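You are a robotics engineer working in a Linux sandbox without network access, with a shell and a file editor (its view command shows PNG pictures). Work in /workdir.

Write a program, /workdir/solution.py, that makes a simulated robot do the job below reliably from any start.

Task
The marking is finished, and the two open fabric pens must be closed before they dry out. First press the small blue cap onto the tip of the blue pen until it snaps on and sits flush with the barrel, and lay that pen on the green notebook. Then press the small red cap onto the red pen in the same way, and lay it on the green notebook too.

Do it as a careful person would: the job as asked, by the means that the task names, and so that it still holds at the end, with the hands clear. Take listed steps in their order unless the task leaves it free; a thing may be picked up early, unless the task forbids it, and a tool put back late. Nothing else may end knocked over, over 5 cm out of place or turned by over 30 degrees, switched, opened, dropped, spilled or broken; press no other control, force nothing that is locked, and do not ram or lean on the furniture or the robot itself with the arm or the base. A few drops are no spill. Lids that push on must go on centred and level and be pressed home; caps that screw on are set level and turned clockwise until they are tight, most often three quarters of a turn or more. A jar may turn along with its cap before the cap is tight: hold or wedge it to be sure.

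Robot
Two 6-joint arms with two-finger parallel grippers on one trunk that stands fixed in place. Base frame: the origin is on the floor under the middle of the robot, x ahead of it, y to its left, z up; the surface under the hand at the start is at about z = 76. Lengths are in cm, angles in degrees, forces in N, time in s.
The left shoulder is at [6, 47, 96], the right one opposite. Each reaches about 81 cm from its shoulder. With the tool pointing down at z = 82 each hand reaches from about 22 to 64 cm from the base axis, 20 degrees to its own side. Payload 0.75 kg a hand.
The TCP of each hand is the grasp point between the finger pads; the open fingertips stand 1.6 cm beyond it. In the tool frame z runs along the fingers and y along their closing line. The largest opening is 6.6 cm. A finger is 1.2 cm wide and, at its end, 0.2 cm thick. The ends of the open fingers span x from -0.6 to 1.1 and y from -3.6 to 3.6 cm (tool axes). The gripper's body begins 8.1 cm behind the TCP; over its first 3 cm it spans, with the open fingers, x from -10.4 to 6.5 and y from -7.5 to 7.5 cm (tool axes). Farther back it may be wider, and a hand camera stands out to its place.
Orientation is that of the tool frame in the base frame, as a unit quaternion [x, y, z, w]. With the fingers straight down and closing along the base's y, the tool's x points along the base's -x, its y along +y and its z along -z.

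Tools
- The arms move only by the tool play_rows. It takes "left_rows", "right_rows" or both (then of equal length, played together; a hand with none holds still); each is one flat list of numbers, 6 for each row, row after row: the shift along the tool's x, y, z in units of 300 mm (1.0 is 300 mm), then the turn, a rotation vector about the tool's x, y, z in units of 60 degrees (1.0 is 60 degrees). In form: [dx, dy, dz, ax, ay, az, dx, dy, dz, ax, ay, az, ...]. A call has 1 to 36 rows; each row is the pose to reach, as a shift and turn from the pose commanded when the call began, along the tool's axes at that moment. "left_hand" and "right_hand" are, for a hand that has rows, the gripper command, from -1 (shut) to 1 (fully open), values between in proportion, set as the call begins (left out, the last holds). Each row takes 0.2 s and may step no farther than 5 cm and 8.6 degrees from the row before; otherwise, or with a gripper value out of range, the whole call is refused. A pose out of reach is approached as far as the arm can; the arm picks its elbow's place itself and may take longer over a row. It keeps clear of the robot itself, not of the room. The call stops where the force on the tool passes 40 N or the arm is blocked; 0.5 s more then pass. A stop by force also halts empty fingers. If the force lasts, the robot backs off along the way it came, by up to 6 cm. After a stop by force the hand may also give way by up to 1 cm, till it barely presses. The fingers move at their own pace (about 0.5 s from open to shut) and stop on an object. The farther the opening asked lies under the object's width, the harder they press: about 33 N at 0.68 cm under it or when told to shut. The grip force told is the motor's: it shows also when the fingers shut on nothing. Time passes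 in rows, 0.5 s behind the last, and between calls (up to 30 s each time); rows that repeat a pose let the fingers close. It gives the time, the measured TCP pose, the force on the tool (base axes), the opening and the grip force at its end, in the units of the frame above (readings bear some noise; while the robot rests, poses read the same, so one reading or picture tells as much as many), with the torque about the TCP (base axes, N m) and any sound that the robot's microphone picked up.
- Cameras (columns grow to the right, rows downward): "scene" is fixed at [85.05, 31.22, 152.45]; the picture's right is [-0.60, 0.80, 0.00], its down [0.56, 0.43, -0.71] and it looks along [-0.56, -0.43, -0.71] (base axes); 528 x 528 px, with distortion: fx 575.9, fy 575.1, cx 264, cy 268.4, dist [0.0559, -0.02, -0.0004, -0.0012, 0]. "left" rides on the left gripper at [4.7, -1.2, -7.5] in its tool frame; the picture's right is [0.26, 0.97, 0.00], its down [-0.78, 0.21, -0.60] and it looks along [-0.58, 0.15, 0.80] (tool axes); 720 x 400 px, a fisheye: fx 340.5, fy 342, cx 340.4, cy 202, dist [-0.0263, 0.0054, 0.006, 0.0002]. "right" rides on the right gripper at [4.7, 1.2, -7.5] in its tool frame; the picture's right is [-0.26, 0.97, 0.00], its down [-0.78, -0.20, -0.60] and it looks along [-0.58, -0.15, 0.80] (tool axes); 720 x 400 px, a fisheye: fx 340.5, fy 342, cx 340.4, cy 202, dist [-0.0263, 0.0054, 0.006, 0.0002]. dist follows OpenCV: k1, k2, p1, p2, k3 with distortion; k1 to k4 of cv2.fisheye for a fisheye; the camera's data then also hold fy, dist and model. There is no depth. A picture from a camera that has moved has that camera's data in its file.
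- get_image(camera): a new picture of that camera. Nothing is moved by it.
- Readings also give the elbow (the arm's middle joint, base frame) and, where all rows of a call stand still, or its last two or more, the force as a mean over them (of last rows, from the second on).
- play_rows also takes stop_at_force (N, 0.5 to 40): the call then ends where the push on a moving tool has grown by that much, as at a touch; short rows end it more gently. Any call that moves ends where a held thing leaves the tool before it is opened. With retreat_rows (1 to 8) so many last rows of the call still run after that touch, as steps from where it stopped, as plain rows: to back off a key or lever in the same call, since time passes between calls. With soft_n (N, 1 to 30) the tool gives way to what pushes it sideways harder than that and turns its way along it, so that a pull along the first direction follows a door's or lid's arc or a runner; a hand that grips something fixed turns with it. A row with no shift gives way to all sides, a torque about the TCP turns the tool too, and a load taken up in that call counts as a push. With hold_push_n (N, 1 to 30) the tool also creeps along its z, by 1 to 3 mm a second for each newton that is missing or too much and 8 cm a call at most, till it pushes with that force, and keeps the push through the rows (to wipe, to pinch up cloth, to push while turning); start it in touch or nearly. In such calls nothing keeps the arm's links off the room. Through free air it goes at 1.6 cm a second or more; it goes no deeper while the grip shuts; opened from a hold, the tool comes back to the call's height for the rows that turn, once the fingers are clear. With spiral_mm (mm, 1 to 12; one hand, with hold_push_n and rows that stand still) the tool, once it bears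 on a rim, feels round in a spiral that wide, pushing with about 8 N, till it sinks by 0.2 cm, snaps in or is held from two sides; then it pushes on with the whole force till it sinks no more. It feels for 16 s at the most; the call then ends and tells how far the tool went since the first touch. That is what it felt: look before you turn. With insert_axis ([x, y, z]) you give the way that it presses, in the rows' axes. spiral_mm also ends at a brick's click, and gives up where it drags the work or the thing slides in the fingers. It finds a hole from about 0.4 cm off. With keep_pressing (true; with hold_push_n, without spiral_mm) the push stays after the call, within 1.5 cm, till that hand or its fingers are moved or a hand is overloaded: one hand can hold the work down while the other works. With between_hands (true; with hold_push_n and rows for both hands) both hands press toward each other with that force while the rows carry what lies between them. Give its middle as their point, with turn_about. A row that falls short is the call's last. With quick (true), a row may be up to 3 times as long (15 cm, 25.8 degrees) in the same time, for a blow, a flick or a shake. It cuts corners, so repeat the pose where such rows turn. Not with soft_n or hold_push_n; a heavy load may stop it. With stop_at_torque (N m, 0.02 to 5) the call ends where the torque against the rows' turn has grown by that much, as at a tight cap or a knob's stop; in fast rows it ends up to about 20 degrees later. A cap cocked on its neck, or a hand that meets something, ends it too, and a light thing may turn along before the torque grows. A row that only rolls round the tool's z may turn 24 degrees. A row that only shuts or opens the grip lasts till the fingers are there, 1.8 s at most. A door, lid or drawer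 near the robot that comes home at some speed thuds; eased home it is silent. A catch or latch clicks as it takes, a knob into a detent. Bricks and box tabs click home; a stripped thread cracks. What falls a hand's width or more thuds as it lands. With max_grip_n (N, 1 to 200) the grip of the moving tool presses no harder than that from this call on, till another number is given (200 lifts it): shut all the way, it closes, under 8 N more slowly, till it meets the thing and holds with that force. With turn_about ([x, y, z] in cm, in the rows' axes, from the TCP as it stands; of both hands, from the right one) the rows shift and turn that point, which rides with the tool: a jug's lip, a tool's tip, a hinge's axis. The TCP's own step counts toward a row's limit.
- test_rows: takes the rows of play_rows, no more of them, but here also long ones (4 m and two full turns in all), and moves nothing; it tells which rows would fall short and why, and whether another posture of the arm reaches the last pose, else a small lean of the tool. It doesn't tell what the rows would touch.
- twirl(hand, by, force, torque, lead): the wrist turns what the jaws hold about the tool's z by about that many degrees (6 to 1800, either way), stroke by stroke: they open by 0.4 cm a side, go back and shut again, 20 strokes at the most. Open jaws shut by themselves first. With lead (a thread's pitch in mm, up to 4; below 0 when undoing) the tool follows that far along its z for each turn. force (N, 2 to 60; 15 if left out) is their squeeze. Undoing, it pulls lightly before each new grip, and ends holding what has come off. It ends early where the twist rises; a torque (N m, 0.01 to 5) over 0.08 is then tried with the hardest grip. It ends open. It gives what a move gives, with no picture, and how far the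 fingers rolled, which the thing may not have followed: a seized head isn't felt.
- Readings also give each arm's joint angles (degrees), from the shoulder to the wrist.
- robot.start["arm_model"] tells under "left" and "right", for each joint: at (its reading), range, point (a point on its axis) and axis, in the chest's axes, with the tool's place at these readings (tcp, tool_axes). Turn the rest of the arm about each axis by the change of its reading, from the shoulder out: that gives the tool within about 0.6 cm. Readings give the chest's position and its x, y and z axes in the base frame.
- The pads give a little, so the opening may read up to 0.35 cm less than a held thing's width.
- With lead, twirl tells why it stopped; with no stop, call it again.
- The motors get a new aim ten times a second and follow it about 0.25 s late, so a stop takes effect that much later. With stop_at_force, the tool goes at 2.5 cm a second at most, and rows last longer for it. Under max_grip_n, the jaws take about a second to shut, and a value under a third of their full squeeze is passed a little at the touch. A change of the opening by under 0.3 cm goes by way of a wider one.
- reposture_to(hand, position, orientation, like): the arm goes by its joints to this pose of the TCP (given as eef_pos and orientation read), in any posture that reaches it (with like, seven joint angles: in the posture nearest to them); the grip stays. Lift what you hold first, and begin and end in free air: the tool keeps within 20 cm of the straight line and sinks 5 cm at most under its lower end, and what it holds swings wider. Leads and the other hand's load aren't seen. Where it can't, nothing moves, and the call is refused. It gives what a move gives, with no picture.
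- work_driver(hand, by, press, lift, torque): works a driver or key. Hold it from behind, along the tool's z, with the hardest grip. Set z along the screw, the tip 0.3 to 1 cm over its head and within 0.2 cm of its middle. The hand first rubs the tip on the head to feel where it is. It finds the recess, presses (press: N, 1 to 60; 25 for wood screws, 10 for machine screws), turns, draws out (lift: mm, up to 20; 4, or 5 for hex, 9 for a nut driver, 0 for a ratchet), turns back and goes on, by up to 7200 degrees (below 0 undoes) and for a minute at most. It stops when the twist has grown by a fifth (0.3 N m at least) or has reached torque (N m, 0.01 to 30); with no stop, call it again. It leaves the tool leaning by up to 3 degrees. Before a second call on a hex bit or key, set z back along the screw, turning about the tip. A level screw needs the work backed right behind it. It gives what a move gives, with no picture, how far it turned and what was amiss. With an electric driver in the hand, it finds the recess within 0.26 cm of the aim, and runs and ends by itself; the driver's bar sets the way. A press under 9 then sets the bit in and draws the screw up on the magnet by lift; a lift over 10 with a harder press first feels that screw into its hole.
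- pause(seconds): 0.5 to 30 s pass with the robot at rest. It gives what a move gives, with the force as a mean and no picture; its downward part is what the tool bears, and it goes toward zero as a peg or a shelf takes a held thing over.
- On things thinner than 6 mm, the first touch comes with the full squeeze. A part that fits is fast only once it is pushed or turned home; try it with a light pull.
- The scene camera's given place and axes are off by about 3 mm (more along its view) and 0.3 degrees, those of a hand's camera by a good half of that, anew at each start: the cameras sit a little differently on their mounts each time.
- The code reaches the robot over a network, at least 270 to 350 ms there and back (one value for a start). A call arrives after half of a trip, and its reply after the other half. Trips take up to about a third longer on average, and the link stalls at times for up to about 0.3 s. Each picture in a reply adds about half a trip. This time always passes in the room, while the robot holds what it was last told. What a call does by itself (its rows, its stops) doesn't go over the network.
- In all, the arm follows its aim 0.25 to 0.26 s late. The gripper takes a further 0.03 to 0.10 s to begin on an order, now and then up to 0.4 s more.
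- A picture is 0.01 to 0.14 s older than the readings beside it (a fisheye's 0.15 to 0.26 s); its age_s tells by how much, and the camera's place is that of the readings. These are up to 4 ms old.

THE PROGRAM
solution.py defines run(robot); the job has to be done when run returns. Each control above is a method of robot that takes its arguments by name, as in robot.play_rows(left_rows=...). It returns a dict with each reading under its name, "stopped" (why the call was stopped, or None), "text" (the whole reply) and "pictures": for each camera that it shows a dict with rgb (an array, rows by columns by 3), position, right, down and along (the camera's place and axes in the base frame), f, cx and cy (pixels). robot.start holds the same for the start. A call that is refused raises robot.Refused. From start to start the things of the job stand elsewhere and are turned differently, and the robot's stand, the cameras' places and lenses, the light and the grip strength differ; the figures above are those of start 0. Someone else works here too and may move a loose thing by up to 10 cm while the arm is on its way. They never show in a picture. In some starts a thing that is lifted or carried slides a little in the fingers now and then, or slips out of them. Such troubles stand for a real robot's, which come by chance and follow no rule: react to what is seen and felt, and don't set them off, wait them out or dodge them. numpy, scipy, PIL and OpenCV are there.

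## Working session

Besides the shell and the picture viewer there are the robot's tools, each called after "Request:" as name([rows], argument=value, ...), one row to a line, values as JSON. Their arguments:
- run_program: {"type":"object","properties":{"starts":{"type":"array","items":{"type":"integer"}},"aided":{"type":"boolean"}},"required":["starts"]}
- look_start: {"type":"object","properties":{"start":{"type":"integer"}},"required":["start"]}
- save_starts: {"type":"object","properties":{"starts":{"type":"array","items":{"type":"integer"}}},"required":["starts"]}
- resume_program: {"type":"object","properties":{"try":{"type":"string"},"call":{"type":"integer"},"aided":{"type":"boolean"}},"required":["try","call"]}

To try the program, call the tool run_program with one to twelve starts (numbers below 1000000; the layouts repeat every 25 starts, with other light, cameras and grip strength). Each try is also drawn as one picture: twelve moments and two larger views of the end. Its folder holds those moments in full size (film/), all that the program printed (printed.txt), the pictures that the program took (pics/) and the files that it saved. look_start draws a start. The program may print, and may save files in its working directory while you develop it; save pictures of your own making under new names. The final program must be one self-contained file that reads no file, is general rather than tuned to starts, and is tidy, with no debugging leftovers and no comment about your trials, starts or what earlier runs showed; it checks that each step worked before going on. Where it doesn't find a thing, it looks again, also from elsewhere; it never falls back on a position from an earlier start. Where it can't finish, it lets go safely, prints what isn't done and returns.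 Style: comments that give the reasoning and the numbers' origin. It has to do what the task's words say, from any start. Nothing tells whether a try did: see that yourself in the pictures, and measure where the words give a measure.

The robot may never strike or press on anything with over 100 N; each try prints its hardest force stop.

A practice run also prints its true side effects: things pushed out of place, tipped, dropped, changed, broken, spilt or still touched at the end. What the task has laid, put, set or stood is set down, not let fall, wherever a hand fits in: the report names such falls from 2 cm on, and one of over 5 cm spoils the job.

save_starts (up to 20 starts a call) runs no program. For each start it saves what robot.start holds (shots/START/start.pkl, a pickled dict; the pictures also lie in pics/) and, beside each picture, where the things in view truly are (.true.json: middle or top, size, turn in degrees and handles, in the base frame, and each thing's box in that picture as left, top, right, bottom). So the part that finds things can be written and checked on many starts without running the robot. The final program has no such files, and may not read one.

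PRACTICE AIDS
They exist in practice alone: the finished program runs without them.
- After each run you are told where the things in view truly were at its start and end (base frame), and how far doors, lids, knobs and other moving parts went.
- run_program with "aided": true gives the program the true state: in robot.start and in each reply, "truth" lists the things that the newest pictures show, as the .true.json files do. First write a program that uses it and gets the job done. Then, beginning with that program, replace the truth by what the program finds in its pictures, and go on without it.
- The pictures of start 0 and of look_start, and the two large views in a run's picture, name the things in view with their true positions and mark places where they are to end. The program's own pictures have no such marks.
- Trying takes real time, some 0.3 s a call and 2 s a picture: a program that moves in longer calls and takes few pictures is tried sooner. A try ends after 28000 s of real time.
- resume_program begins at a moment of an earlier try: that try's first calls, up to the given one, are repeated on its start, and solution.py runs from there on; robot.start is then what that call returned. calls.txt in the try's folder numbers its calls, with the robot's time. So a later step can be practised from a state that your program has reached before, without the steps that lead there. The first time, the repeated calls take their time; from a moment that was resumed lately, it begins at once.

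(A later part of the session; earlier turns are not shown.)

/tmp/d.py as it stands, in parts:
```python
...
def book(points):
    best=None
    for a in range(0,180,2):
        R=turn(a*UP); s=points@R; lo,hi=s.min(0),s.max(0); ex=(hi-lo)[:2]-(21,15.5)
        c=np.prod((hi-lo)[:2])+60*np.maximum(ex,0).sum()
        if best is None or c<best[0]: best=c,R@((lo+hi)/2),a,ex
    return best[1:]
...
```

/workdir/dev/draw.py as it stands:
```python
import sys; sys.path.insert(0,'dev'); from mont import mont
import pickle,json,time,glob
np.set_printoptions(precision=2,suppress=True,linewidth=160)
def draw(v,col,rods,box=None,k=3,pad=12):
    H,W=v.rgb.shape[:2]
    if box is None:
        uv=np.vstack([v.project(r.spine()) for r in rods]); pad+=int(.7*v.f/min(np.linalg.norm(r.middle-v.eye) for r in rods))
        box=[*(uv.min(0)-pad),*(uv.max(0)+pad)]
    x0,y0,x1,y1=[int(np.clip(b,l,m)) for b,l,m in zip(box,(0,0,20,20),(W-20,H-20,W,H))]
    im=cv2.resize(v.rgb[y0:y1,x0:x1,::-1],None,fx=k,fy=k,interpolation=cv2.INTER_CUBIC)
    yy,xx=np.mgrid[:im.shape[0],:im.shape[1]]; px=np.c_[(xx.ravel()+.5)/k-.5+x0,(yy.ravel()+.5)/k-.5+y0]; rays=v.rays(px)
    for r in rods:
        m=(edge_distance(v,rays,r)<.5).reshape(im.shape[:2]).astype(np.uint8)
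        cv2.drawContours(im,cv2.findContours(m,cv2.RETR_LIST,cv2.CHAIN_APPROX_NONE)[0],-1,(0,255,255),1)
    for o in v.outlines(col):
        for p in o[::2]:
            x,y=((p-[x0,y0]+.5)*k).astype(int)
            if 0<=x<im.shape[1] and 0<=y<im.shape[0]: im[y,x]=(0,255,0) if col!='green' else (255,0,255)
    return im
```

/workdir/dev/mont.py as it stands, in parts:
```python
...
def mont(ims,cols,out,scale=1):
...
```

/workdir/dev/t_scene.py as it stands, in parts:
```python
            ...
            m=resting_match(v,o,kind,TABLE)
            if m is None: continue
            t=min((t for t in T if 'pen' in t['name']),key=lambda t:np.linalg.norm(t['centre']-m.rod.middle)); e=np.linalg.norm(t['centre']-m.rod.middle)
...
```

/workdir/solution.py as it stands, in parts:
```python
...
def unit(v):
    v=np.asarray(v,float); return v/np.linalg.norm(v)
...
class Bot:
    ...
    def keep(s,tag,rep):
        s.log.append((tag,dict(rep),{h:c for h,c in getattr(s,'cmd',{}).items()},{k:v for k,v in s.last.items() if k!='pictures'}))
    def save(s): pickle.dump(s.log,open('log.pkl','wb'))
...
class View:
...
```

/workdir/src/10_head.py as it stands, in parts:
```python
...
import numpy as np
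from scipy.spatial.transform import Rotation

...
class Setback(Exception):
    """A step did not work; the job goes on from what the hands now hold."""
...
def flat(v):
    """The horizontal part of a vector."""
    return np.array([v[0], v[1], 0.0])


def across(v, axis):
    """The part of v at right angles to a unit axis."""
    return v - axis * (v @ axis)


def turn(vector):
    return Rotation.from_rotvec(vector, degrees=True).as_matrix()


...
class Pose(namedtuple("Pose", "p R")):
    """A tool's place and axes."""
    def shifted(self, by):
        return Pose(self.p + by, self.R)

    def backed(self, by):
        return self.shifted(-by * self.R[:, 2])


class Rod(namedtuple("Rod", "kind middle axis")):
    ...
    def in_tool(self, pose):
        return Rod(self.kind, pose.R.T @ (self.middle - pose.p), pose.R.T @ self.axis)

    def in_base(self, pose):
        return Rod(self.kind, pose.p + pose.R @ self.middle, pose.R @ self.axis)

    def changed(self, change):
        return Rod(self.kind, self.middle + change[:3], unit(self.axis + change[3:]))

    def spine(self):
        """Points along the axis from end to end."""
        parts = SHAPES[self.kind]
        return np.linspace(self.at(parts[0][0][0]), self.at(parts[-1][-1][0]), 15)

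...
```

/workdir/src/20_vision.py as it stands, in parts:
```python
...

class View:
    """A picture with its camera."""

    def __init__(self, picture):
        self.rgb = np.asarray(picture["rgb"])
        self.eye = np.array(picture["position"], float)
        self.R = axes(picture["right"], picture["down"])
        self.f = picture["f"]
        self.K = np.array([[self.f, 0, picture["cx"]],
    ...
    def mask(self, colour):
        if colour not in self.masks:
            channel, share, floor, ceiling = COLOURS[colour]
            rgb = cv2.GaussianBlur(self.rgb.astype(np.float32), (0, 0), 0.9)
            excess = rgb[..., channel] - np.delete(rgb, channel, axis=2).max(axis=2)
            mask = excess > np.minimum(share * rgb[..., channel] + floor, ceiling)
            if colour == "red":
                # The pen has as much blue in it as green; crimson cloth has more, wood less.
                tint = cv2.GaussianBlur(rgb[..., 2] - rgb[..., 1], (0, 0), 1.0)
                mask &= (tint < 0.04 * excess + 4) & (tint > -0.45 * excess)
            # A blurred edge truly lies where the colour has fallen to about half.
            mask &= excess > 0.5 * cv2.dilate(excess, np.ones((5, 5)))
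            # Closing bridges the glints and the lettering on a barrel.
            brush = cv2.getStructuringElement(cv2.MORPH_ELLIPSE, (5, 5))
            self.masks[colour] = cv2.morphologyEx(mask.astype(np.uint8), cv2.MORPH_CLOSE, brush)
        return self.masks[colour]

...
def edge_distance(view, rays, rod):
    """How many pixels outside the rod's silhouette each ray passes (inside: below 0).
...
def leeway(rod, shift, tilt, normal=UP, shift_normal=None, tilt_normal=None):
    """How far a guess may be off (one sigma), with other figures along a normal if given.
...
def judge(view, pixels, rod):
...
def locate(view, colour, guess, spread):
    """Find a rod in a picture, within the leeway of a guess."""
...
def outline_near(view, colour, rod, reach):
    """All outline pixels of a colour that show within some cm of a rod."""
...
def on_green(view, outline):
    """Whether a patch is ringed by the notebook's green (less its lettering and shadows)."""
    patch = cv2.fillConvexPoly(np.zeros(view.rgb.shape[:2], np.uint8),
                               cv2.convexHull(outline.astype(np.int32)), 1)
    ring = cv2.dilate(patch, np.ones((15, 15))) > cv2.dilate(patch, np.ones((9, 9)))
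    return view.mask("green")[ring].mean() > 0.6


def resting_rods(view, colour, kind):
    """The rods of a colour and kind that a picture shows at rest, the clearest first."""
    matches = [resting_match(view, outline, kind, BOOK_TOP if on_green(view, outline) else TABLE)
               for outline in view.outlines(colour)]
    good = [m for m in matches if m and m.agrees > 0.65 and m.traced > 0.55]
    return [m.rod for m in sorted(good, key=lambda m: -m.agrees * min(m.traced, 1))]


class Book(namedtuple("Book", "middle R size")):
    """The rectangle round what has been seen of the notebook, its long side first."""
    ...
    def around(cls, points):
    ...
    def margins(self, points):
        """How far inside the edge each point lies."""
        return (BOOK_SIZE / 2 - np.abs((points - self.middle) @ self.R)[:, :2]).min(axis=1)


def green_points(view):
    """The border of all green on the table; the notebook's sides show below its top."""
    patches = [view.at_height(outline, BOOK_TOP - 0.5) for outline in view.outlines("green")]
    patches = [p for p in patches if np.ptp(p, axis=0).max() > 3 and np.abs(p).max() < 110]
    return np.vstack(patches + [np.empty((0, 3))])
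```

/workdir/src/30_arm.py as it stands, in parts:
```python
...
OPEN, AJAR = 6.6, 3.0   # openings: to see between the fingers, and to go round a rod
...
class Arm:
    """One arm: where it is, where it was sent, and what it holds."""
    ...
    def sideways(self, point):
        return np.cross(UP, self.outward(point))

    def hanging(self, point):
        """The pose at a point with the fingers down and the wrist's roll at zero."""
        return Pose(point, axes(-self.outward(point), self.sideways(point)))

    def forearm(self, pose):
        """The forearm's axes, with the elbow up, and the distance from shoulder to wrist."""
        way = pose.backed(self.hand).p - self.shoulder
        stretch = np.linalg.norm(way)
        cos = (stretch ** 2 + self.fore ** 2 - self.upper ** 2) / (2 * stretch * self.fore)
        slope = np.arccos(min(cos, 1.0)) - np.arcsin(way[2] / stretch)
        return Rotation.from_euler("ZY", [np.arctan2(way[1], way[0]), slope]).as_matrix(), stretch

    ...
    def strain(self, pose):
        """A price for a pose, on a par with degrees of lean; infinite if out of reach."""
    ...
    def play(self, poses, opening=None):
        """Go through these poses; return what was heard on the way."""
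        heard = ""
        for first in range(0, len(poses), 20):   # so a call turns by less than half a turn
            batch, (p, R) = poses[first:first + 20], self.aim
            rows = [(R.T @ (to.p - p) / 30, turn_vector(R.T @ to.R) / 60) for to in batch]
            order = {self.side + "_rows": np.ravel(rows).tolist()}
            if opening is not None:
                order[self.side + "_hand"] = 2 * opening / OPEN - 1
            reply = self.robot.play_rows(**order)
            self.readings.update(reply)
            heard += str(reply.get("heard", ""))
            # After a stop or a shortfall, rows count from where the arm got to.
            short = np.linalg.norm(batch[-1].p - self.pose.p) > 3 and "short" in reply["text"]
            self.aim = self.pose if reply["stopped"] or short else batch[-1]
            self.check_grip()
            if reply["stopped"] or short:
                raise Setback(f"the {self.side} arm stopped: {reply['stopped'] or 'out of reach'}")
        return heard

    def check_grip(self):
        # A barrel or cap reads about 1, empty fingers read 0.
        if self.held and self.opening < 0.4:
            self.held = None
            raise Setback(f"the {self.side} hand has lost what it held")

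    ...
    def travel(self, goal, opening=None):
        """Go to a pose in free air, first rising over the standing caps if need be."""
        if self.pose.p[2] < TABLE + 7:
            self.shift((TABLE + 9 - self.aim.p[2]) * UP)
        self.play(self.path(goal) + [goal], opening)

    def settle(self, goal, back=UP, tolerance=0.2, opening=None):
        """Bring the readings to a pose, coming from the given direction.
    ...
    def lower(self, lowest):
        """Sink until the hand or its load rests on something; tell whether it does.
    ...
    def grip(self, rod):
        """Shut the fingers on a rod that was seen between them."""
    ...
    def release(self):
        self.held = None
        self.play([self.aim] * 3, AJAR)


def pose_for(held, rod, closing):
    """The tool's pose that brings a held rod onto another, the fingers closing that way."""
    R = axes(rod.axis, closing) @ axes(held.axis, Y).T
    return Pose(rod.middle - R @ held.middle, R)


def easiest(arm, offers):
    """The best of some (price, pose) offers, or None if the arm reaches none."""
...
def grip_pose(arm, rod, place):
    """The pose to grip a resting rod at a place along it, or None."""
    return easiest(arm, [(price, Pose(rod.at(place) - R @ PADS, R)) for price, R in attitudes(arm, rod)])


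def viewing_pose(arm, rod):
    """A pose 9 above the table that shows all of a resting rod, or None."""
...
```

```bash
cd /workdir && python3 - <<'E'
s=open('src/30_arm.py').read()
s=s.replace('''> 3 and "short" in reply["text"]''','''> 2 and "out of reach" in reply["text"]''')
open('src/30_arm.py','w').write(s)
E
cat > src/40_job.py <<'E'

# ----------------------------------------------------------------- the job

# Places on an arm's own side. Capping is where one hand reaches from above and the other
# level, high enough to clear the standing caps; the hands meet there about 110 degrees
# apart, so their cameras look along planes at right angles. Handing over is midway.
HOME = np.array([30.0, 30.0, 98.0])
CAPPING = np.array([36.0, 13.0, 91.0])
HANDOVER = np.array([37.0, 0.0, 96.0])

NECK = 1.9       # where to hold a pen for capping: 2.2 below where the cap's rim will be
SPACING = 3.6    # between the grips of two hands on one pen
CAP_GRIP = 0.7   # leaves the cap's lower half in view beyond the fingertips
TRIES = 8


def in_hand_leeway(arm, shift, tilt):
    """The pads fix a held rod across the fingers; only the camera's mount errs that way."""
    return leeway(arm.held.in_base(arm.pose), shift, tilt, arm.pose.R[:, 1], 0.15, 1.0)


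class Job:
    def __init__(self, robot):
        self.robot = robot
        readings = dict(robot.start)
        self.arms = left, right = [Arm(robot, readings, side) for side in ("left", "right")]
        left.other, right.other = right, left
        self.colour = None
        self.places = {}      # (colour, kind): where that thing was last seen at rest
        self.taken_from = {}  # kind: where it was picked up, a free spot to put it back
        self.mirages = []     # where the scene camera showed a thing that was not there
        self.book = None
        scene = View(robot.start["pictures"]["scene"])
        for key in product(("blue", "red"), ("pen", "cap")):
            for rod in resting_rods(scene, *key)[:1]:
                self.places[key] = rod

    def view(self, camera):
        return View(self.robot.get_image(camera=camera)["pictures"][camera])

    def holder(self, kind):
        return next((arm for arm in self.arms if arm.held and arm.held.kind == kind), None)

    def nearest_arm(self, point):
        return min(self.arms, key=lambda arm: np.linalg.norm(point - arm.shoulder))

    def go_home(self, arm):
        arm.travel(arm.hanging(HOME * arm.mirror))

    def make_way(self, arm, point):
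        """Keep a hand 25 from where the other will work: each stands out up to 10.4."""
        here, home = arm.pose.p, (HOME + [-6, 8, -8]) * arm.mirror
        wrist = arm.pose.backed(arm.hand).p
        if min(np.linalg.norm(flat(part - point)) for part in (here, wrist)) < 25:
            stops = [p for p in np.linspace(here, home, 12) if np.linalg.norm(flat(p - point)) > 26
                     and arm.strain(arm.hanging(p)) < 10]
            arm.travel(arm.hanging((stops + [home])[0]))

    # Finding things

    def overlook(self, arm, spot):
        """A hand camera's picture of the table round a spot and beyond it."""
        R = arm.hanging(spot).R
        # The fingers hide least at 14 degrees from the tool's axis, 4.7 ahead of the camera.
        offers = [(lean, Pose(flat(spot) + (TABLE + 16) * UP
                              + R[:, 0] * (22 * np.tan(np.radians(lean + 14)) - 4.7), R @ turn(-lean * Y)))
                  for lean in range(0, 45, 5)]
        pose = easiest(arm, offers)
        if pose:
            self.make_way(arm.other, pose.p)
            arm.travel(pose, None if arm.held else OPEN)
        return self.view(arm.side)

    def searching_views(self):
        """Ever more pictures of the table, each with whether it is from afar."""
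        yield self.view("scene"), True
        for arm in sorted(self.arms, key=lambda arm: -arm.pose.p[2]):
            self.go_home(arm)
        yield self.view("scene"), True
        for heading, arm, reach in product((50, 75, 20, -10), self.arms[::-1], (34, 47, 62)):
            way = turn(-heading * UP) @ X * arm.mirror
            yield self.overlook(arm, arm.shoulder + reach * way), False

    def whereabouts(self, kind):
        """Roughly where a thing rests."""
        key = self.colour, kind
        views = self.searching_views()
        while key not in self.places:
            view, from_afar = next(views, (None, None))
            if view is None:
                raise LookupError(f"the {self.colour} {kind} is nowhere in sight")
            held = [arm.held.in_base(arm.pose) for arm in self.arms if arm.held]
            for rod in resting_rods(view, *key):
                ray = unit(rod.middle - view.eye)[None]
                in_hand = any(edge_distance(view, ray, other)[0] < 12 for other in held)
                disproved = any(np.linalg.norm(rod.middle - p) < 2 for p in self.mirages)
                if not in_hand and not (from_afar and disproved) and \
                        any(grip_pose(arm, rod, 0) for arm in self.arms):
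                    self.places.setdefault(key, rod)
        return self.places[key]

    def find_book(self):
        """Gather green until it spans the notebook; glare may hide it from the scene camera."""
        points = green_points(self.view("scene"))
        if len(points):
            self.book = Book.around(points)
            if self.book.whole:
                return
        views = self.searching_views()
        while not self.book:
            view, _ = next(views, (None, None))
            if view is None:
                raise LookupError("the green notebook is nowhere in sight")
            if len(green_points(view)):
                self.book = Book.around(green_points(view))
        arm, points = self.nearest_arm(self.book.middle), points[:0]
        for ahead in (-8, 4, -16, 12):
            spot = self.book.middle + ahead * arm.outward(self.book.middle)
            points = np.vstack([points, green_points(self.overlook(arm, spot))])
            if len(points):
                self.book = Book.around(points)
                if self.book.whole:
                    return
        self.book = None
        raise Setback("the notebook could not be made out")

    def inspect(self, arm, rod):
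        """Look at a resting thing from close by, and follow it if it has been moved."""
        key = self.colour, rod.kind
        for _ in range(4):
            pose = viewing_pose(arm, rod)
            if not pose:
                break
            self.make_way(arm.other, pose.p)
            arm.travel(pose, OPEN)
            seen = [r for r in resting_rods(self.view(arm.side), *key)
                    if np.linalg.norm(r.middle - rod.middle) < 14]
            if not seen:
                self.mirages.append(self.places.pop(key, rod).middle)
                break
            moved = np.linalg.norm(seen[0].spine() - rod.spine(), axis=1).max()
            rod = self.places[key] = seen[0]
            if moved < 4:
                return rod
        raise Setback(f"the {self.colour} {rod.kind} is not where it was seen")

    def regard(self, arm):
        """See how a held thing sits in the fingers, as it may have slid."""
        view, guess = self.view(arm.side), arm.held.in_base(arm.pose)
        near, far = (locate(view, self.colour, guess, in_hand_leeway(arm, *room))
                     for room in ((0.3, 4), (1.2, 15)))
        match = far if far.agrees > near.agrees + 0.15 else near
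        if match.traced > 0.25:
            arm.held = match.rod.in_tool(arm.pose)
        return view

    # Taking and putting

    def pick(self, arm, rod, place):
        rod = self.inspect(arm, rod)
        opening = 4.0 if rod.kind == "cap" else AJAR
        for height in (2.5, 0.0 if rod.stands else 2.0):
            goal = grip_pose(arm, rod, place)
            if not goal:
                raise Setback(f"the {arm.side} hand cannot reach the {rod.kind}")
            arm.settle(goal.shifted(height * UP), tolerance=0.6 if height == 2.5 else 0.2, opening=opening)
            if height == 2.5:
                guess = leeway(rod, 0.6, 4)
                rod, agrees, traced = locate(self.view(arm.side), self.colour, rod, guess)
                if agrees < 0.55 or traced < 0.45:
                    raise Setback(f"the {self.colour} {rod.kind} is not under the hand")
        if not rod.stands:
            arm.lower(goal.p[2] - 1.0)
        arm.grip(rod)
        self.taken_from[rod.kind] = self.places.pop((self.colour, rod.kind))
        arm.shift(8 * UP)

    def hand_over(self, giver, lean):
        """Pass a pen in the air, both hands level; its tip is to lean that far from the taker."""
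        taker, kind = giver.other, giver.held.kind
        taken = (PADS - giver.held.middle) @ giver.held.axis
        axis = turn(lean * Y) @ -X
        wanted = Rod(kind, PADS - (taken - np.copysign(SPACING, taken)) * axis, axis)
        outward = np.array([arm.outward(HANDOVER)[:2] for arm in (giver, taker)])
        slant = np.linalg.solve(outward, [giver.held.axis[2], axis[2]])
        slant /= max(1, np.linalg.norm(slant) / 0.8)
        rod = Rod(kind, HANDOVER, np.append(slant, np.sqrt(1 - slant @ slant)))

        def onto(arm, held):
            return pose_for(held, rod, np.cross(rod.axis, arm.outward(HANDOVER)))

        self.make_way(taker, HANDOVER)
        giver.travel(onto(giver, giver.held))
        self.regard(giver)
        rod = giver.held.in_base(giver.pose)
        try:
            for distance, opening, room in ((7, OPEN, 1.0), (3, AJAR, 0.5)):
                goal = onto(taker, wanted)
                taker.travel(goal.backed(distance).shifted((distance - 3) / 2 * goal.R[:, 0]), opening)
                giver.check_grip()
                rod, agrees, traced = locate(self.view(taker.side), self.colour, rod, leeway(rod, room, 5))
                if agrees < 0.5 or traced < 0.4:
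                    raise Setback(f"the {taker.side} hand does not see the pen held out to it")
            goal = onto(taker, wanted)
            taker.settle(goal, back=-goal.R[:, 2], tolerance=0.3)
            taker.grip(rod)
        except Setback:
            taker.shift(-6 * taker.aim.R[:, 2])
            raise
        giver.release()
        giver.shift(-7 * giver.aim.R[:, 2])
        self.go_home(giver)

    def resting_pose(self, arm, offers):
        """The easiest pose that brings the held thing onto one of some priced rods."""
        poses = []
        for (price, rod), roll in product(offers, (0, -8, 8, -16, 16, -24, 24)):
            closing = arm.sideways(rod.middle) if rod.stands else np.cross(UP, rod.axis)
            poses.append((price + 3 * abs(roll), pose_for(arm.held, rod, turn(roll * rod.axis) @ closing)))
        return easiest(arm, poses)

    def set_down(self, arm, goal):
        arm.settle(goal.shifted(2.5 * UP), tolerance=0.5)
        if not arm.lower(goal.p[2] - 2.5):
            raise Setback("nothing bears the thing where it was to be laid")
        self.places[self.colour, arm.held.kind] = arm.held.in_base(arm.pose)
        arm.release()
        arm.shift(8 * UP)

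    def put_back(self, arm):
        """Set a held thing down where it was picked up, by the other hand if need be."""
        kind = arm.held.kind
        origin = self.taken_from.get(kind) or self.taken_from["pen"]
        if kind == "cap" and arm.held.stands:
            rods = [Rod(kind, flat(origin.middle) + (TABLE + CAP_HALF) * UP, UP)]
        else:
            rods = [Rod(kind, flat(origin.middle) + (TABLE + 0.6) * UP, turn(yaw * UP) @ X)
                    for yaw in range(0, 360, 15)]
        goal = self.resting_pose(arm, [(20 * np.linalg.norm(r.axis - origin.axis), r) for r in rods])
        if goal:
            self.make_way(arm.other, goal.p)
            arm.travel(goal.shifted(8 * UP))
            self.set_down(arm, goal)
        elif kind != "cap" and not arm.other.held and self.nearest_arm(origin.middle) is arm.other:
            self.hand_over(arm, 35)
            self.put_back(arm.other)
        else:
            raise Setback(f"the {arm.side} hand finds no place for the {kind}")

    def fetch(self, arm, kind, place, lean=0):
        """Get a thing into a hand, by way of the other hand if only that one reaches it."""
        if not self.holder(kind):
            rod = self.whereabouts(kind)
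            picker = arm if grip_pose(arm, rod, place) and viewing_pose(arm, rod) else arm.other
            if picker.held:
                self.put_back(picker)
            self.pick(picker, rod, place if picker is arm else place - np.copysign(SPACING, place))
        if self.holder(kind) is not arm:
            if arm.held:
                self.put_back(arm)
            self.hand_over(arm.other, lean)

    # Capping

    def sight_pen(self, holder, presser, offset):
        """Fit pen and cap to both hands' pictures.

        Returns the pen as the pressing hand sees it, and how far that is from where the
        readings put it: the offset between the two arms, which the next look begins with.
        """
        views = [self.view(arm.side) for arm in (holder, presser)]
        pen, cap = (arm.held.in_base(arm.pose) for arm in (holder, presser))
        between = leeway(pen, 0.4, 3) if offset.any() else leeway(pen, 0.9, 5)
        slides = [in_hand_leeway(arm, 0.25, 4) for arm in (holder, presser)]

        def placed(x):
            own_pen, own_cap = pen.changed(slides[0] @ x[5:10]), cap.changed(slides[1] @ x[10:])
            shift, tilt = np.split(offset + between @ x[:5], 2)
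            lever = (own_cap.middle - own_pen.middle) @ own_pen.axis
            far_pen = own_pen.changed(np.append(shift - NIB * tilt, tilt))
            far_cap = own_cap.changed(-np.append(shift + (lever - NIB) * tilt, tilt))
            return [own_pen, far_cap], [own_cap, far_pen]

        sights = [(view, np.unique(np.vstack([outline_near(view, self.colour, rod, 3) for rod in rods]), axis=0))
                  for view, rods in zip(views, placed(np.zeros(15)))]
        if min(len(pixels) for _, pixels in sights) < 30:
            raise Setback("pen and cap are not in view")
        best = fit(sights, placed, 15, roaming=3)
        (pen, far_cap), (cap, far_pen) = placed(best)
        if min(judge(*sights[0], far_cap).traced, judge(*sights[1], far_pen).traced) < 0.25:
            raise Setback("pen and cap could not be made out together")
        holder.held, presser.held = pen.in_tool(holder.pose), cap.in_tool(presser.pose)
        return far_pen, offset + between @ best[:5]

    def line_up(self, holder, presser):
        """Bring the cap's mouth just over the nib; return the pen as the pressing hand sees it."""
        pen, offset = holder.held.in_base(holder.pose), np.zeros(6)
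        for gap in (3.0, 1.0, 0.8, 0.8, 0.8, 0.8, 0.8):
            wanted = Rod("cap", pen.at(NIB + gap + CAP_HALF), pen.axis)
            goal = pose_for(presser.held, wanted, presser.sideways(pen.middle))
            if gap > 2:
                presser.travel(goal)
            else:
                presser.settle(goal, tolerance=0.12)
            holder.check_grip()
            pen, offset = self.sight_pen(holder, presser, offset)
            cap = presser.held.in_base(presser.pose)
            way = cap.at(-CAP_HALF) - pen.at(NIB)
            # The cone guides the cap from 0.35 off, and the soft arms yield a few degrees.
            if gap < 2 and np.linalg.norm(across(way, pen.axis)) < 0.17 \
                    and cap.axis @ pen.axis > np.cos(np.radians(4.5)):
                return pen
        raise Setback("the cap would not line up with the pen")

    def press(self, holder, presser, pen):
        """Push the cap down the pen's axis until it snaps.

        The two arms act as a spring of 2.5 N for each cm by which the command runs ahead.
        """
        gap = (presser.held.in_base(presser.pose).at(-CAP_HALF) - pen.at(NIB)) @ pen.axis
        apart = (presser.pose.p - holder.pose.p) @ pen.axis
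        pushed = advance = 0.0
        while pushed - advance < 7 and advance < gap + NIB - SHOULDER + 2:
            snapped = "snap" in presser.shift(-0.5 * pen.axis)
            pushed += 0.5
            advance = apart - (presser.pose.p - holder.pose.p) @ pen.axis
            if snapped:
                presser.shift(-0.5 * pen.axis)   # seats it against the barrel
                presser.shift((pushed + 0.5 - advance) * pen.axis)   # unloads the arms
                return
            holder.check_grip()
            if advance < gap + 0.5 and pushed - advance > 1.5:
                raise Setback("the nib has met the cap's rim")
        raise Setback("the cap did not snap on")

    def close_pen(self):
        if self.holder("capped") or (self.colour, "capped") in self.places:
            return
        if not self.book:
            self.find_book()
        presser = self.holder("cap") or self.nearest_arm(self.book.middle)
        if not self.holder("cap") and not grip_pose(presser, self.whereabouts("cap"), CAP_GRIP):
            presser = presser.other
        holder = presser.other
        self.fetch(holder, "pen", NECK)
        self.fetch(presser, "cap", CAP_GRIP)

        pen = Rod("pen", CAPPING * presser.mirror, UP)
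        cap = Rod("cap", pen.at(NIB + 5 + CAP_HALF), UP)
        self.make_way(holder, pen.middle)
        for arm, rod in ((presser, cap), (holder, pen)):
            self.regard(arm)
            arm.travel(pose_for(arm.held, rod, arm.sideways(pen.middle)))
        try:
            self.press(holder, presser, self.line_up(holder, presser))
            holder.held = holder.held._replace(kind="capped")
            presser.release()
        finally:
            presser.shift(max(0, CAPPING[2] + NIB + 7 - presser.aim.p[2]) * UP)
            self.go_home(presser)

    # Laying

    def laying_pose(self, arm):
        """Where to lay the pen: well inside the notebook's edges, and clear of the other pen."""
        laid = [rod.spine() for (colour, kind), rod in self.places.items() if kind == "capped"]
        offers = []
        for yaw, x, y in product(range(0, 360, 15), range(-6, 7, 2), np.arange(-4.5, 5, 1.5)):
            axis = self.book.R @ turn(yaw * UP) @ X
            middle = flat(self.book.middle + self.book.R @ [x, y, 0]) + (BOOK_TOP + 0.6) * UP
            rod = Rod("capped", middle - 0.4 * axis, axis)   # the cap adds 0.75 to one end
            margin = self.book.margins(rod.spine()).min()
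            room = min([np.linalg.norm(rod.spine()[:, None] - other, axis=2).min() for other in laid] + [4])
            if margin > 0 and room > 2.5:
                offers.append((15 * max(0, 3.5 - margin) + 15 * (4 - room) + abs(abs(y) - 1.5), rod))
        pose = self.resting_pose(arm, offers)
        if not pose:
            raise Setback("no free place on the notebook is within reach")
        return pose

    def lay(self, arm):
        goal = self.laying_pose(arm)
        self.make_way(arm.other, goal.p)
        arm.travel(goal.shifted(8 * UP))
        # Green outside the notebook's edges, beyond each camera's error, means it has moved.
        for view, error in ((self.regard(arm), 3.0), (self.view("scene"), 2.2)):
            if np.sum(self.book.margins(green_points(view)) < -error) > 20:
                self.find_book()
                break
        goal = self.laying_pose(arm)
        arm.travel(goal.shifted(7 * UP))
        self.set_down(arm, goal)

    def lies_on_book(self, arm):
        """Look whether the pen, with its cap on, rests on the green."""
        rod = self.whereabouts("capped")
        if not viewing_pose(arm, rod):
            return False
        rod = self.inspect(arm, rod)
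        view = self.view(arm.side)
        return on_green(view, outline_near(view, self.colour, rod, 0.5))

    def deliver(self):
        if not self.book:
            self.find_book()
        arm = self.nearest_arm(self.book.middle)
        if self.holder("capped") or not self.lies_on_book(arm):
            # Held with a lean of 20, the pen lies level while the hand reaches 7 farther.
            self.fetch(arm, "capped", NECK - SPACING, lean=20)
            self.lay(arm)
            if not self.lies_on_book(arm):
                self.book = None
                raise Setback(f"the {self.colour} pen does not lie on the notebook")

    def persist(self, colour, step):
        self.colour = colour
        for left in reversed(range(TRIES)):
            try:
                for arm in self.arms:
                    arm.check_grip()
                return step()
            except Setback as setback:
                if not left:
                    raise
                print(f"Trying again: {setback}.")

    def withdraw(self):
        """Set down whatever is still held, a cap first, and take the hands clear."""
        steps = [lambda kind=kind: self.holder(kind) and self.put_back(self.holder(kind))
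                 for kind in ("cap", "pen", "capped")]
        for step in steps + [lambda arm=arm: self.go_home(arm) for arm in self.arms]:
            try:
                step()
            except (Setback, self.robot.Refused) as trouble:
                print(f"While withdrawing: {trouble}.")


def run(robot):
    job = Job(robot)
    steps = [("blue", job.close_pen, "cap the blue pen"),
             ("blue", job.deliver, "lay the blue pen on the notebook"),
             ("red", job.close_pen, "cap the red pen"),
             ("red", job.deliver, "lay the red pen on the notebook"),
             ("blue", job.deliver, "see that the blue pen still lies there")]
    try:
        while steps:
            job.persist(*steps[0][:2])
            steps.pop(0)
        print("Both pens are capped and lie on the notebook.")
    except (Setback, LookupError, robot.Refused) as trouble:
        print(f"Giving up: {trouble}. Not done: {'; '.join(step[2] for step in steps)}.")
    job.withdraw()
E
cat > dev/trace.py <<'E'

# ---- development tracing (not part of the final program)
import pickle, traceback, functools
np.set_printoptions(precision=2, suppress=True, linewidth=200)
LOG = []; NOW = {'t': 0, 'n': 0}
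def _show(x):
    if isinstance(x, Arm): return x.side
    if isinstance(x, Match): return f'{_show(x.rod)} a{x.agrees:.2f} t{x.traced:.2f}'
    if isinstance(x, Rod): return f'{x.kind}{x.middle}{x.axis}'
    if isinstance(x, Pose): return f'P{x.p}z{x.R[:,2]}x{x.R[:,0]}'
    if isinstance(x, View): return f'view{getattr(x,"n",0)}'
    if isinstance(x, Job): return ''
    if isinstance(x, np.ndarray): return str(x) if x.size < 7 else ''
    if isinstance(x, (list, tuple)): return '[' + ', '.join(map(_show, x)) + ']'
    if isinstance(x, float): return f'{x:.2f}'
    return str(x)
def _plain(x):
    if isinstance(x, Rod): return ('rod', *x)
    if isinstance(x, (list, tuple)): return [_plain(y) for y in x]
    return x
def _trace(owner, name):
    f = owner[name] if isinstance(owner, dict) else getattr(owner, name)
    @functools.wraps(f)
    def g(*a, **k):
        try: r = f(*a, **k)
        except Exception as e:
            print(f"{NOW['n']} {NOW['t']:.0f}s {name}", *map(_show, a), 'RAISED', repr(e)); raise
        extra = ''
        arms = [x for x in a if isinstance(x, Arm)]
        if name in ('grip', 'regard', 'sight_pen'): extra = ' held ' + ' '.join(_show(x.held) + f' w{x.opening}' for x in arms)
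        if name in ('settle', 'lower'): extra = f' at {arms[0].pose.p} lead {arms[0].lead}'
        if name == 'sight_pen':
            cap = a[2].held.in_base(a[2].pose); pen = r[0]; way = cap.at(-CAP_HALF) - pen.at(NIB)
            extra += f' OFF {across(way, pen.axis)} gap {way@pen.axis:.2f} ang {np.degrees(cap.axis-pen.axis)}'
        if name == 'find_book': extra = f'{a[0].book.middle} {a[0].book.size}'
        print(f"{NOW['n']} {NOW['t']:.0f}s {name}", *map(_show, a), '->', _show(r), extra)
        return r
    if isinstance(owner, dict): owner[name] = g
    else: setattr(owner, name, g)
for _n in ('locate', 'resting_rods'): _trace(globals(), _n)
for _n in ('settle', 'lower', 'grip'): _trace(Arm, _n)
for _n in ('find_book', 'regard', 'sight_pen', 'press', 'hand_over', 'laying_pose', 'lies_on_book', 'put_back', 'overlook'): _trace(Job, _n)
_fit = fit
def fit(sights, placed, count, roaming=0):
    x = _fit(sights, placed, count, roaming)
    if roaming: LOG.append(('fit', [getattr(v, 'n', 0) for v, _ in sights], _plain(placed(0 * x)), _plain(placed(x)), JOB[0].colour))
    return x
_view = Job.view
JOB = [None]
def _view2(self, camera):
    JOB[0] = self; v = _view(self, camera); v.n = NOW['n']; return v
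Job.view = _view2
class Spy:
    def __init__(s, r):
        s.r = r; s.start = r.start; s.Refused = r.Refused; s.last = r.start
        LOG.append(('call', 0, 'start', dict(r.start)))
    def __getattr__(s, name):
        def call(**k):
            rep = getattr(s.r, name)(**k); NOW['n'] += 1; NOW['t'] = rep.get('t', NOW['t'])
            LOG.append(('call', NOW['n'], name, dict(rep)))
            t = [l for l in rep['text'].split('\n') if not l.startswith(('left_', 'right_', 'chest', 't:', 'left joints', 'right joints', 'taken'))]
            if t: print('   !!', NOW['n'], t)
            if name == 'get_image' and 'truth' in rep:
                print('      TRUE', [(o['name'][:7], o['centre'], o.get('yaw'), o.get('tilt')) for o in rep['truth'] if 'pen' in o['name']])
            return rep
        return call
_run = run
def run(robot):
    try: _run(Spy(robot))
    except Exception: traceback.print_exc(); print(traceback.format_exc())
    pickle.dump(LOG, open('log.pkl', 'wb'))
E
cat > dev/build.sh <<'E'
#!/bin/sh
# build.sh [dev]: join the sources into solution.py (dev: with tracing)
cd /workdir && cat src/*.py > solution.py && [ "$1" = dev ] && cat dev/trace.py >> solution.py
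python3 -m py_compile solution.py && rm -rf __pycache__ && wc -l solution.py
E
chmod +x dev/build.sh; dev/build.sh dev
cat > dev/t_reach.py <<'E'
import glob
for f in sorted(glob.glob('src/*.py'))+['dev/draw.py']: exec(open(f).read())
class R: pass
for s in range(25):
    r=R(); r.start=pickle.load(open(f'shots/{s}/start.pkl','rb')); t0=time.time(); j=Job(r); o=[]
    L,Rt=j.arms
    for (c,k),rod in j.places.items():
        arm=L if k=='pen' and s!=5 else Rt
        if k=='cap': rod=rod._replace(axis=UP)
        elif rod.axis[1]<0: rod=rod._replace(axis=-rod.axis); o.append('FLIP')
        g=grip_pose(arm,rod,CAP_GRIP if k=='cap' else NECK if s!=5 else -1.7); v=viewing_pose(arm,rod)
        o.append(f'{c[0]}{k} '+' '.join('None' if p is None else f'{np.degrees(np.arcsin(p.R[2,0])):.0f}/{np.degrees(np.arcsin(p.R[2,1])):.0f}/{arm.forearm(p)[1]:.0f}' for p in (g,v)))
    print(s,len(j.places),*o,f'{time.time()-t0:.1f}s',sep=' | ')
print(L.wrist(L.pose),r.start['left_joint angles'],L.upper,L.fore,L.hand)
E
python3 dev/t_reach.py
```

```text
1114 solution.py
0 | 4 | bpen 0/0/48 0/0/53 | bcap 0/0/51 0/0/51 | rpen 0/0/42 0/0/48 | rcap 0/0/48 0/0/47 | 0.2s
1 | 4 | bpen 0/0/43 0/0/49 | bcap -5/0/53 0/0/55 | rpen 0/0/37 0/0/43 | rcap 0/0/52 0/0/52 | 0.2s
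2 | 4 | bpen 0/0/49 0/0/54 | bcap 0/0/51 0/0/50 | FLIP | rpen None None | rcap 0/0/47 0/0/47 | 0.3s
3 | 4 | bpen 0/0/51 5/0/55 | bcap 0/0/47 0/0/46 | rpen 0/0/46 0/0/52 | rcap 0/0/43 0/0/42 | 0.1s
4 | 4 | bpen 0/0/49 0/0/54 | bcap 0/0/51 0/0/50 | FLIP | rpen None None | rcap None None | 0.3s
5 | 4 | bpen -45/0/55 -30/0/55 | bcap 0/0/52 0/0/51 | rpen -30/0/55 -15/0/55 | rcap 0/0/48 0/0/47 | 0.2s
6 | 4 | bpen 0/0/51 5/0/55 | bcap 0/0/47 0/0/47 | rpen 0/0/45 0/0/52 | rcap 0/0/44 0/0/43 | 0.2s
7 | 4 | bpen 0/0/47 0/0/52 | bcap 0/0/50 0/0/50 | rpen 0/0/41 0/0/48 | rcap 0/0/47 0/0/46 | 0.2s
8 | 4 | bpen 0/0/47 0/0/53 | bcap 0/0/51 0/0/50 | rpen 0/0/41 0/0/48 | rcap None -40/0/57 | 0.2s
9 | 4 | bpen 0/0/47 0/0/53 | bcap 0/0/51 0/0/51 | FLIP | rpen None None | rcap 0/0/48 0/0/47 | 0.2s
10 | 4 | bpen 0/0/54 15/0/55 | bcap 0/0/51 0/0/51 | rpen 0/0/49 0/0/55 | rcap 0/0/47 0/0/47 | 0.2s
11 | 4 | bpen 0/0/49 0/0/53 | bcap -10/0/55 -10/0/53 | rpen 0/0/42 0/0/48 | rcap 0/0/55 0/0/54 | 0.2s
12 | 4 | bpen 0/0/51 10/0/53 | bcap 0/0/46 0/0/46 | rpen 0/0/46 0/0/52 | rcap 0/0/42 0/0/42 | 0.2s
13 | 4 | bpen 0/0/55 20/0/53 | bcap 0/0/43 0/0/43 | rpen 0/0/50 5/0/55 | rcap 0/0/39 0/0/39 | 0.2s
14 | 4 | bpen 0/0/48 0/0/54 | bcap 0/0/50 0/0/50 | rpen 0/0/42 0/0/49 | rcap 0/0/47 0/0/46 | 0.2s
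15 | 4 | bpen 0/0/54 15/0/54 | bcap 0/0/50 0/0/50 | rpen 0/0/48 0/0/55 | rcap 0/0/46 0/0/46 | 0.2s
16 | 4 | bpen 0/0/47 0/0/53 | bcap 0/0/51 0/0/50 | rpen 0/0/42 0/0/48 | rcap 0/0/47 0/0/47 | 0.2s
17 | 4 | bpen 0/0/47 0/0/53 | bcap 0/0/51 0/0/50 | rpen 0/0/41 0/0/48 | rcap 0/0/48 0/0/47 | 0.2s
18 | 4 | bpen 0/0/54 15/0/54 | bcap 0/0/50 0/0/49 | rpen 0/0/48 0/0/54 | rcap 0/0/46 0/0/45 | 0.2s
19 | 4 | bpen 0/0/48 0/0/54 | bcap 0/0/51 0/0/50 | rpen 0/0/42 0/0/49 | rcap 0/0/47 0/0/47 | 0.2s
20 | 4 | bpen 0/0/47 0/0/53 | bcap 0/0/51 0/0/50 | FLIP | rpen None None | rcap 0/0/47 0/0/47 | 0.4s
21 | 4 | bpen 0/0/51 5/0/55 | bcap 0/0/48 0/0/47 | rpen 0/0/46 0/0/52 | rcap 0/0/44 0/0/44 | 0.2s
22 | 4 | bpen 0/0/54 15/0/54 | bcap 0/0/44 0/0/43 | rpen 0/0/49 5/0/54 | rcap 0/0/40 0/0/39 | 0.2s
23 | 4 | bpen 0/0/44 0/0/49 | bcap -5/0/54 0/0/55 | rpen 0/0/38 0/0/44 | rcap 0/0/53 0/0/52 | 0.2s
24 | 4 | bpen 0/0/54 15/0/54 | bcap 0/0/50 0/0/50 | rpen 0/0/48 0/0/54 | rcap 0/0/46 0/0/46 | 0.2s
[ -0.01  83.84 -51.89] [52.0, 17.7, 0.0, 79.2, 0.0, 83.9, 51.9] 30.589228496318768 29.995988065072968 19.97185269322804
```

```bash
cd /workdir && wc -l src/*.py && sed -i 's/if m is None: continue/if m is None or m.agrees<.65 or m.traced<.55: continue/' dev/t_scene.py && python3 dev/t_scene.py | cut -c1-420; cat > /tmp/e.py <<'E'
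for f in ('src/10_head','src/20_vision','dev/draw'): exec(open(f'{f}.py').read())
ims=[]
for s in (2,4,20):
    v=View(pickle.load(open(f'shots/{s}/start.pkl','rb'))['pictures']['scene']); ims+=[v.rgb[...,::-1]]
for s in (2,4,20):
    v=View(pickle.load(open(f'shots/{s}/start.pkl','rb'))['pictures']['scene']); ims+=[np.dstack([v.mask(c)*255 for c in('blue','green','red')])]
mont(ims,3,'/tmp/m.png')
E
python3 /tmp/e.py
```

```text
  108 src/10_head.py
  258 src/20_vision.py
  225 src/30_arm.py
  452 src/40_job.py
 1043 total
shots/1 0.2s ['FALSE red cap [ 51.6  -23.24  76.68] 0.82 1.01']
shots/2 0.2s ['FALSE blue cap [39.35 -8.9  76.51] 1.00 1.13', "MISSING blue {'blue fabric pen'}", 'FALSE red pen [ 69.46 -51.77  76.3 ] 1.00 0.86', 'FALSE red pen [ 60.8  -65.13  76.69] 1.00 0.93', 'FALSE red cap [ 83.68 -58.71  76.93] 0.84 1.10', 'FALSE red pen [102.85 -79.5   76.63] 1.00 0.95']
shots/4 0.2s ['FALSE blue cap [39.14 -9.06 76.57] 1.00 1.19', "MISSING blue {'blue fabric pen'}", 'FALSE red pen [ 58.7  -93.36  76.42] 0.93 0.95', 'FALSE red cap [102.71 -88.24  77.98] 1.00 0.67', 'FALSE red cap [ 95.32 -98.67  77.7 ] 1.00 0.65', 'FALSE red cap [  55.33 -142.14   76.64] 1.00 1.20']
shots/8 0.2s ['blue pen cap as cap [ 0.72 -0.69  0.03] 1.00 0.88', 'FALSE red cap [ 74.63 -86.9   76.63] 1.00 1.00']
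shots/9 0.2s ['blue pen cap as cap [-0.69  0.72  0.02] 1.00 1.13', 'FALSE red pen [ 56.38 -88.8   76.44] 1.00 0.91', 'FALSE red cap [ 78.22 -91.99  76.69] 0.97 1.78']
shots/11 0.1s ['red pen cap as cap [ 0.68 -0.73  0.03] 0.98 1.06']
shots/17 0.2s ['FALSE red cap [ 57.47 -44.19  76.36] 1.00 0.62', 'FALSE red cap [ 55.58 -56.12  76.34] 1.00 0.83']
shots/19 0.2s ['FALSE red pen [ 52.1  -34.92  76.87] 0.96 1.00']
shots/20 0.3s ['FALSE red cap [ 80.79 -53.9   76.76] 0.69 0.86', 'FALSE red cap [ 82.94 -53.31  76.66] 0.95 1.00', 'FALSE red cap [ 74.48 -86.01  76.44] 1.00 0.76', 'FALSE red pen [ 93.97 -77.76  76.6 ] 1.00 0.90']
shots/24 0.2s ['FALSE red pen [ 57.05 -39.25  77.25] 0.90 0.99']
shots/29 0.2s ['FALSE red pen [ 58.35 -59.93  76.58] 0.99 0.84']
shots/30 0.1s ['red red fabric pen as pen [-0.74 -0.67  0.  ] 1.00 0.88']
shots/32 0.2s ['FALSE red cap [ 51.56 -29.34  76.65] 0.74 0.98']
shots/33 0.2s ['FALSE red cap [ 76.14 -90.2   76.64] 0.95 1.18']
shots/39 0.2s ['FALSE red pen [ 52.31 -35.38  76.89] 0.83 0.92']
[0.59 1.   0.99] [1.7  1.   1.18] [0.07 0.91 0.76]
```

View /tmp/m.png

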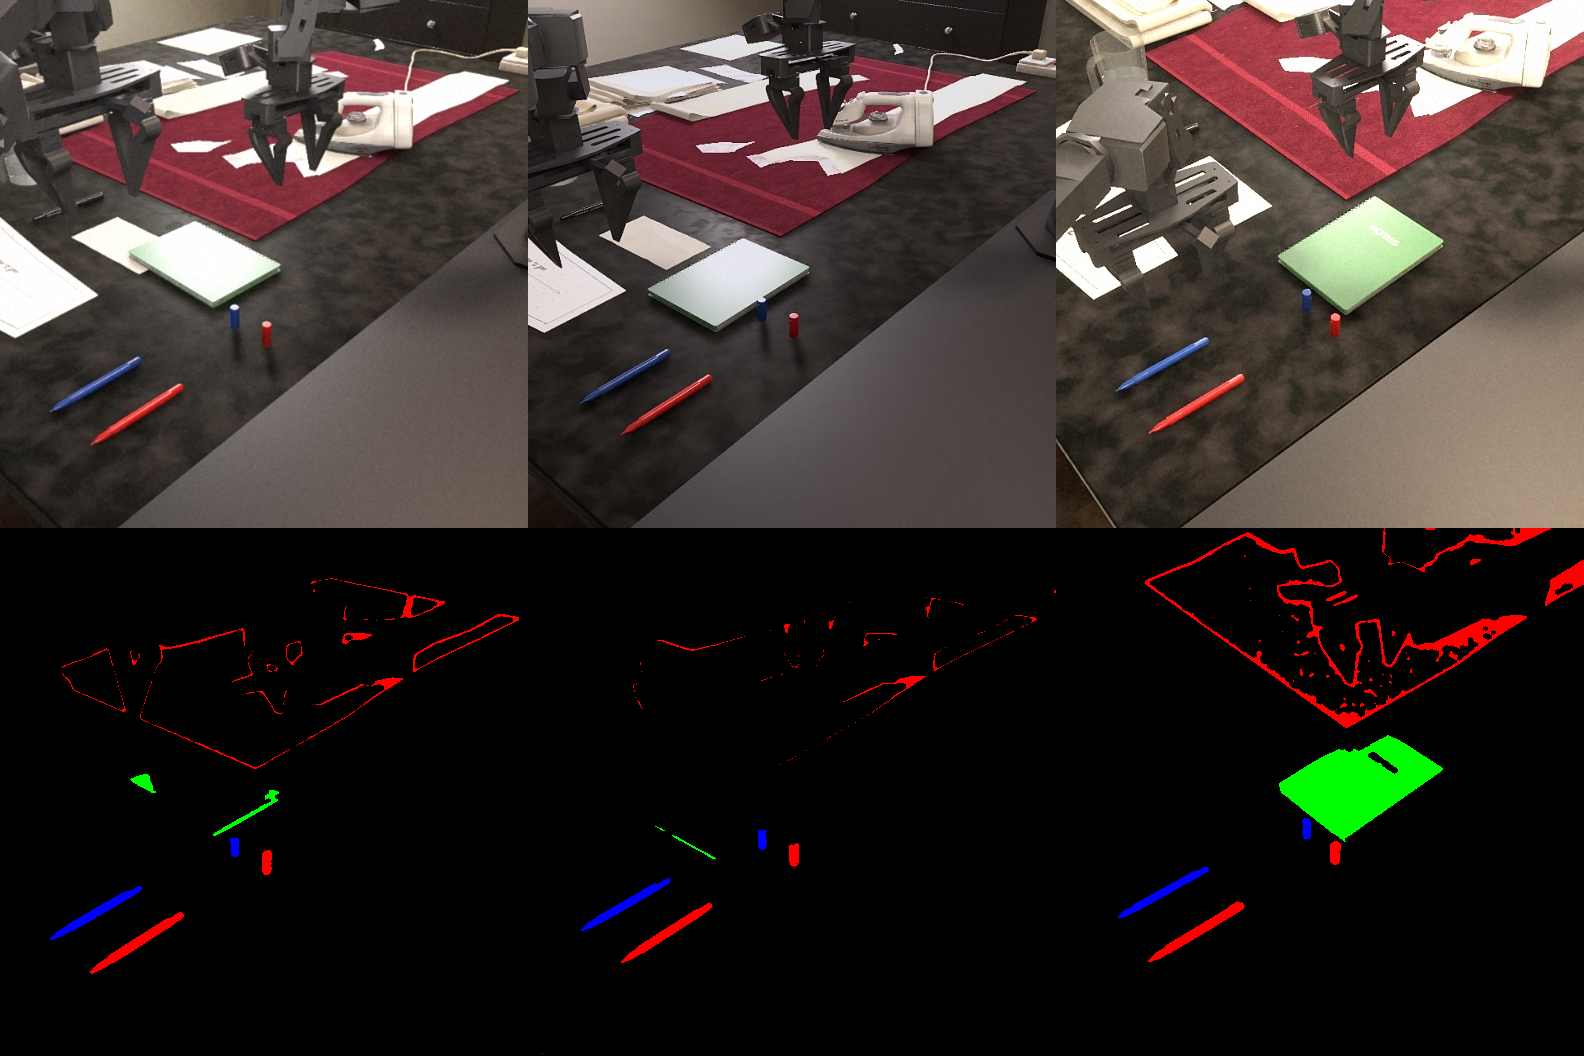

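```bash
cd /workdir && python3 - <<'E'
s=open('src/20_vision.py').read()
a=s.index('            if colour == "red":'); b=s.index('            # A blurred edge')
s=s[:a]+'''            if colour == "red":
                mask = pure_red(mask, (rgb[..., 2] - rgb[..., 1]) / np.maximum(excess, 1))
'''+s[b:]
s=s.replace('''class View:''','''def pure_red(mask, tint):
    """Keep red that has as much blue in it as green: wood has less, crimson cloth more."""
    mask = mask & (tint > -0.45)
    labels, count = ndimage.label(mask)
    usual = np.array(ndimage.median(tint, labels, np.arange(count + 1)))[labels]
    on_cloth = ndimage.binary_opening(mask & (tint < usual - 0.1), iterations=2)
    return mask & (usual < 0.07) | on_cloth


class View:''')
open('src/20_vision.py','w').write(s)
s=open('src/10_head.py').read()
s=s.replace('from scipy.spatial','from scipy import ndimage\nfrom scipy.spatial')
open('src/10_head.py','w').write(s)
E
python3 dev/t_scene.py | cut -c1-420; python3 - <<'E'
import json,glob
for grp in ([s for s in range(40) if s%25!=5],[5,30]):
    seen={}
    for s in grp:
        for f in glob.glob(f'/workdir/shots/{s}/pics/*.true.json'):
            for t in json.load(open(f))['things']:
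                top=t.get('foot_top_z',[0,t.get('top_z',0)])[1]
                c=t.get('centre') or t.get('top')
                if top>79.5 and c and c[0]<100 and abs(c[1])<110: seen.setdefault(t['name'],set()).add((round(c[0]),round(c[1]),top,tuple(t.get('size',()))))
    for k,v in seen.items(): v=sorted(v,key=lambda a:a[1]); print(k,len(v),v[0],v[-1],min(a[0] for a in v))
    print()
E
```

```text
shots/2 0.2s ['FALSE blue cap [39.35 -8.9  76.51] 1.00 1.13', "MISSING blue {'blue fabric pen'}"]
shots/3 0.1s ["MISSING red {'pen cap'}"]
shots/4 0.2s ['FALSE blue cap [39.14 -9.06 76.57] 1.00 1.19', "MISSING blue {'blue fabric pen'}", 'FALSE red cap [ 56.82 -80.12  76.28] 0.96 0.78']
shots/8 0.2s ['blue pen cap as cap [ 0.72 -0.69  0.03] 1.00 0.88', 'FALSE red cap [ 74.63 -86.9   76.63] 1.00 1.00']
shots/9 0.2s ['blue pen cap as cap [-0.69  0.72  0.02] 1.00 1.13', 'FALSE red cap [ 53.79 -76.57  76.18] 1.00 0.55']
shots/11 0.2s ['red pen cap as cap [ 0.68 -0.73  0.03] 0.98 1.06']
shots/17 0.2s ['FALSE red cap [ 57.47 -44.19  76.36] 1.00 0.62', 'FALSE red cap [ 55.58 -56.12  76.34] 1.00 0.83']
shots/20 0.3s ['FALSE red cap [ 53.85 -73.98  76.56] 0.92 1.04', 'FALSE red cap [ 80.79 -53.9   76.76] 0.69 0.86', 'FALSE red cap [ 82.94 -53.31  76.66] 0.95 1.00', 'FALSE red cap [ 74.48 -86.01  76.44] 1.00 0.76']
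shots/30 0.2s ['red red fabric pen as pen [-0.74 -0.67  0.  ] 1.00 0.88']
shots/33 0.2s ['FALSE red cap [ 76.14 -90.2   76.64] 0.95 1.18']
[0.59 1.   0.99] [1.7  1.   1.18] [0.07 0.91 0.76]
```

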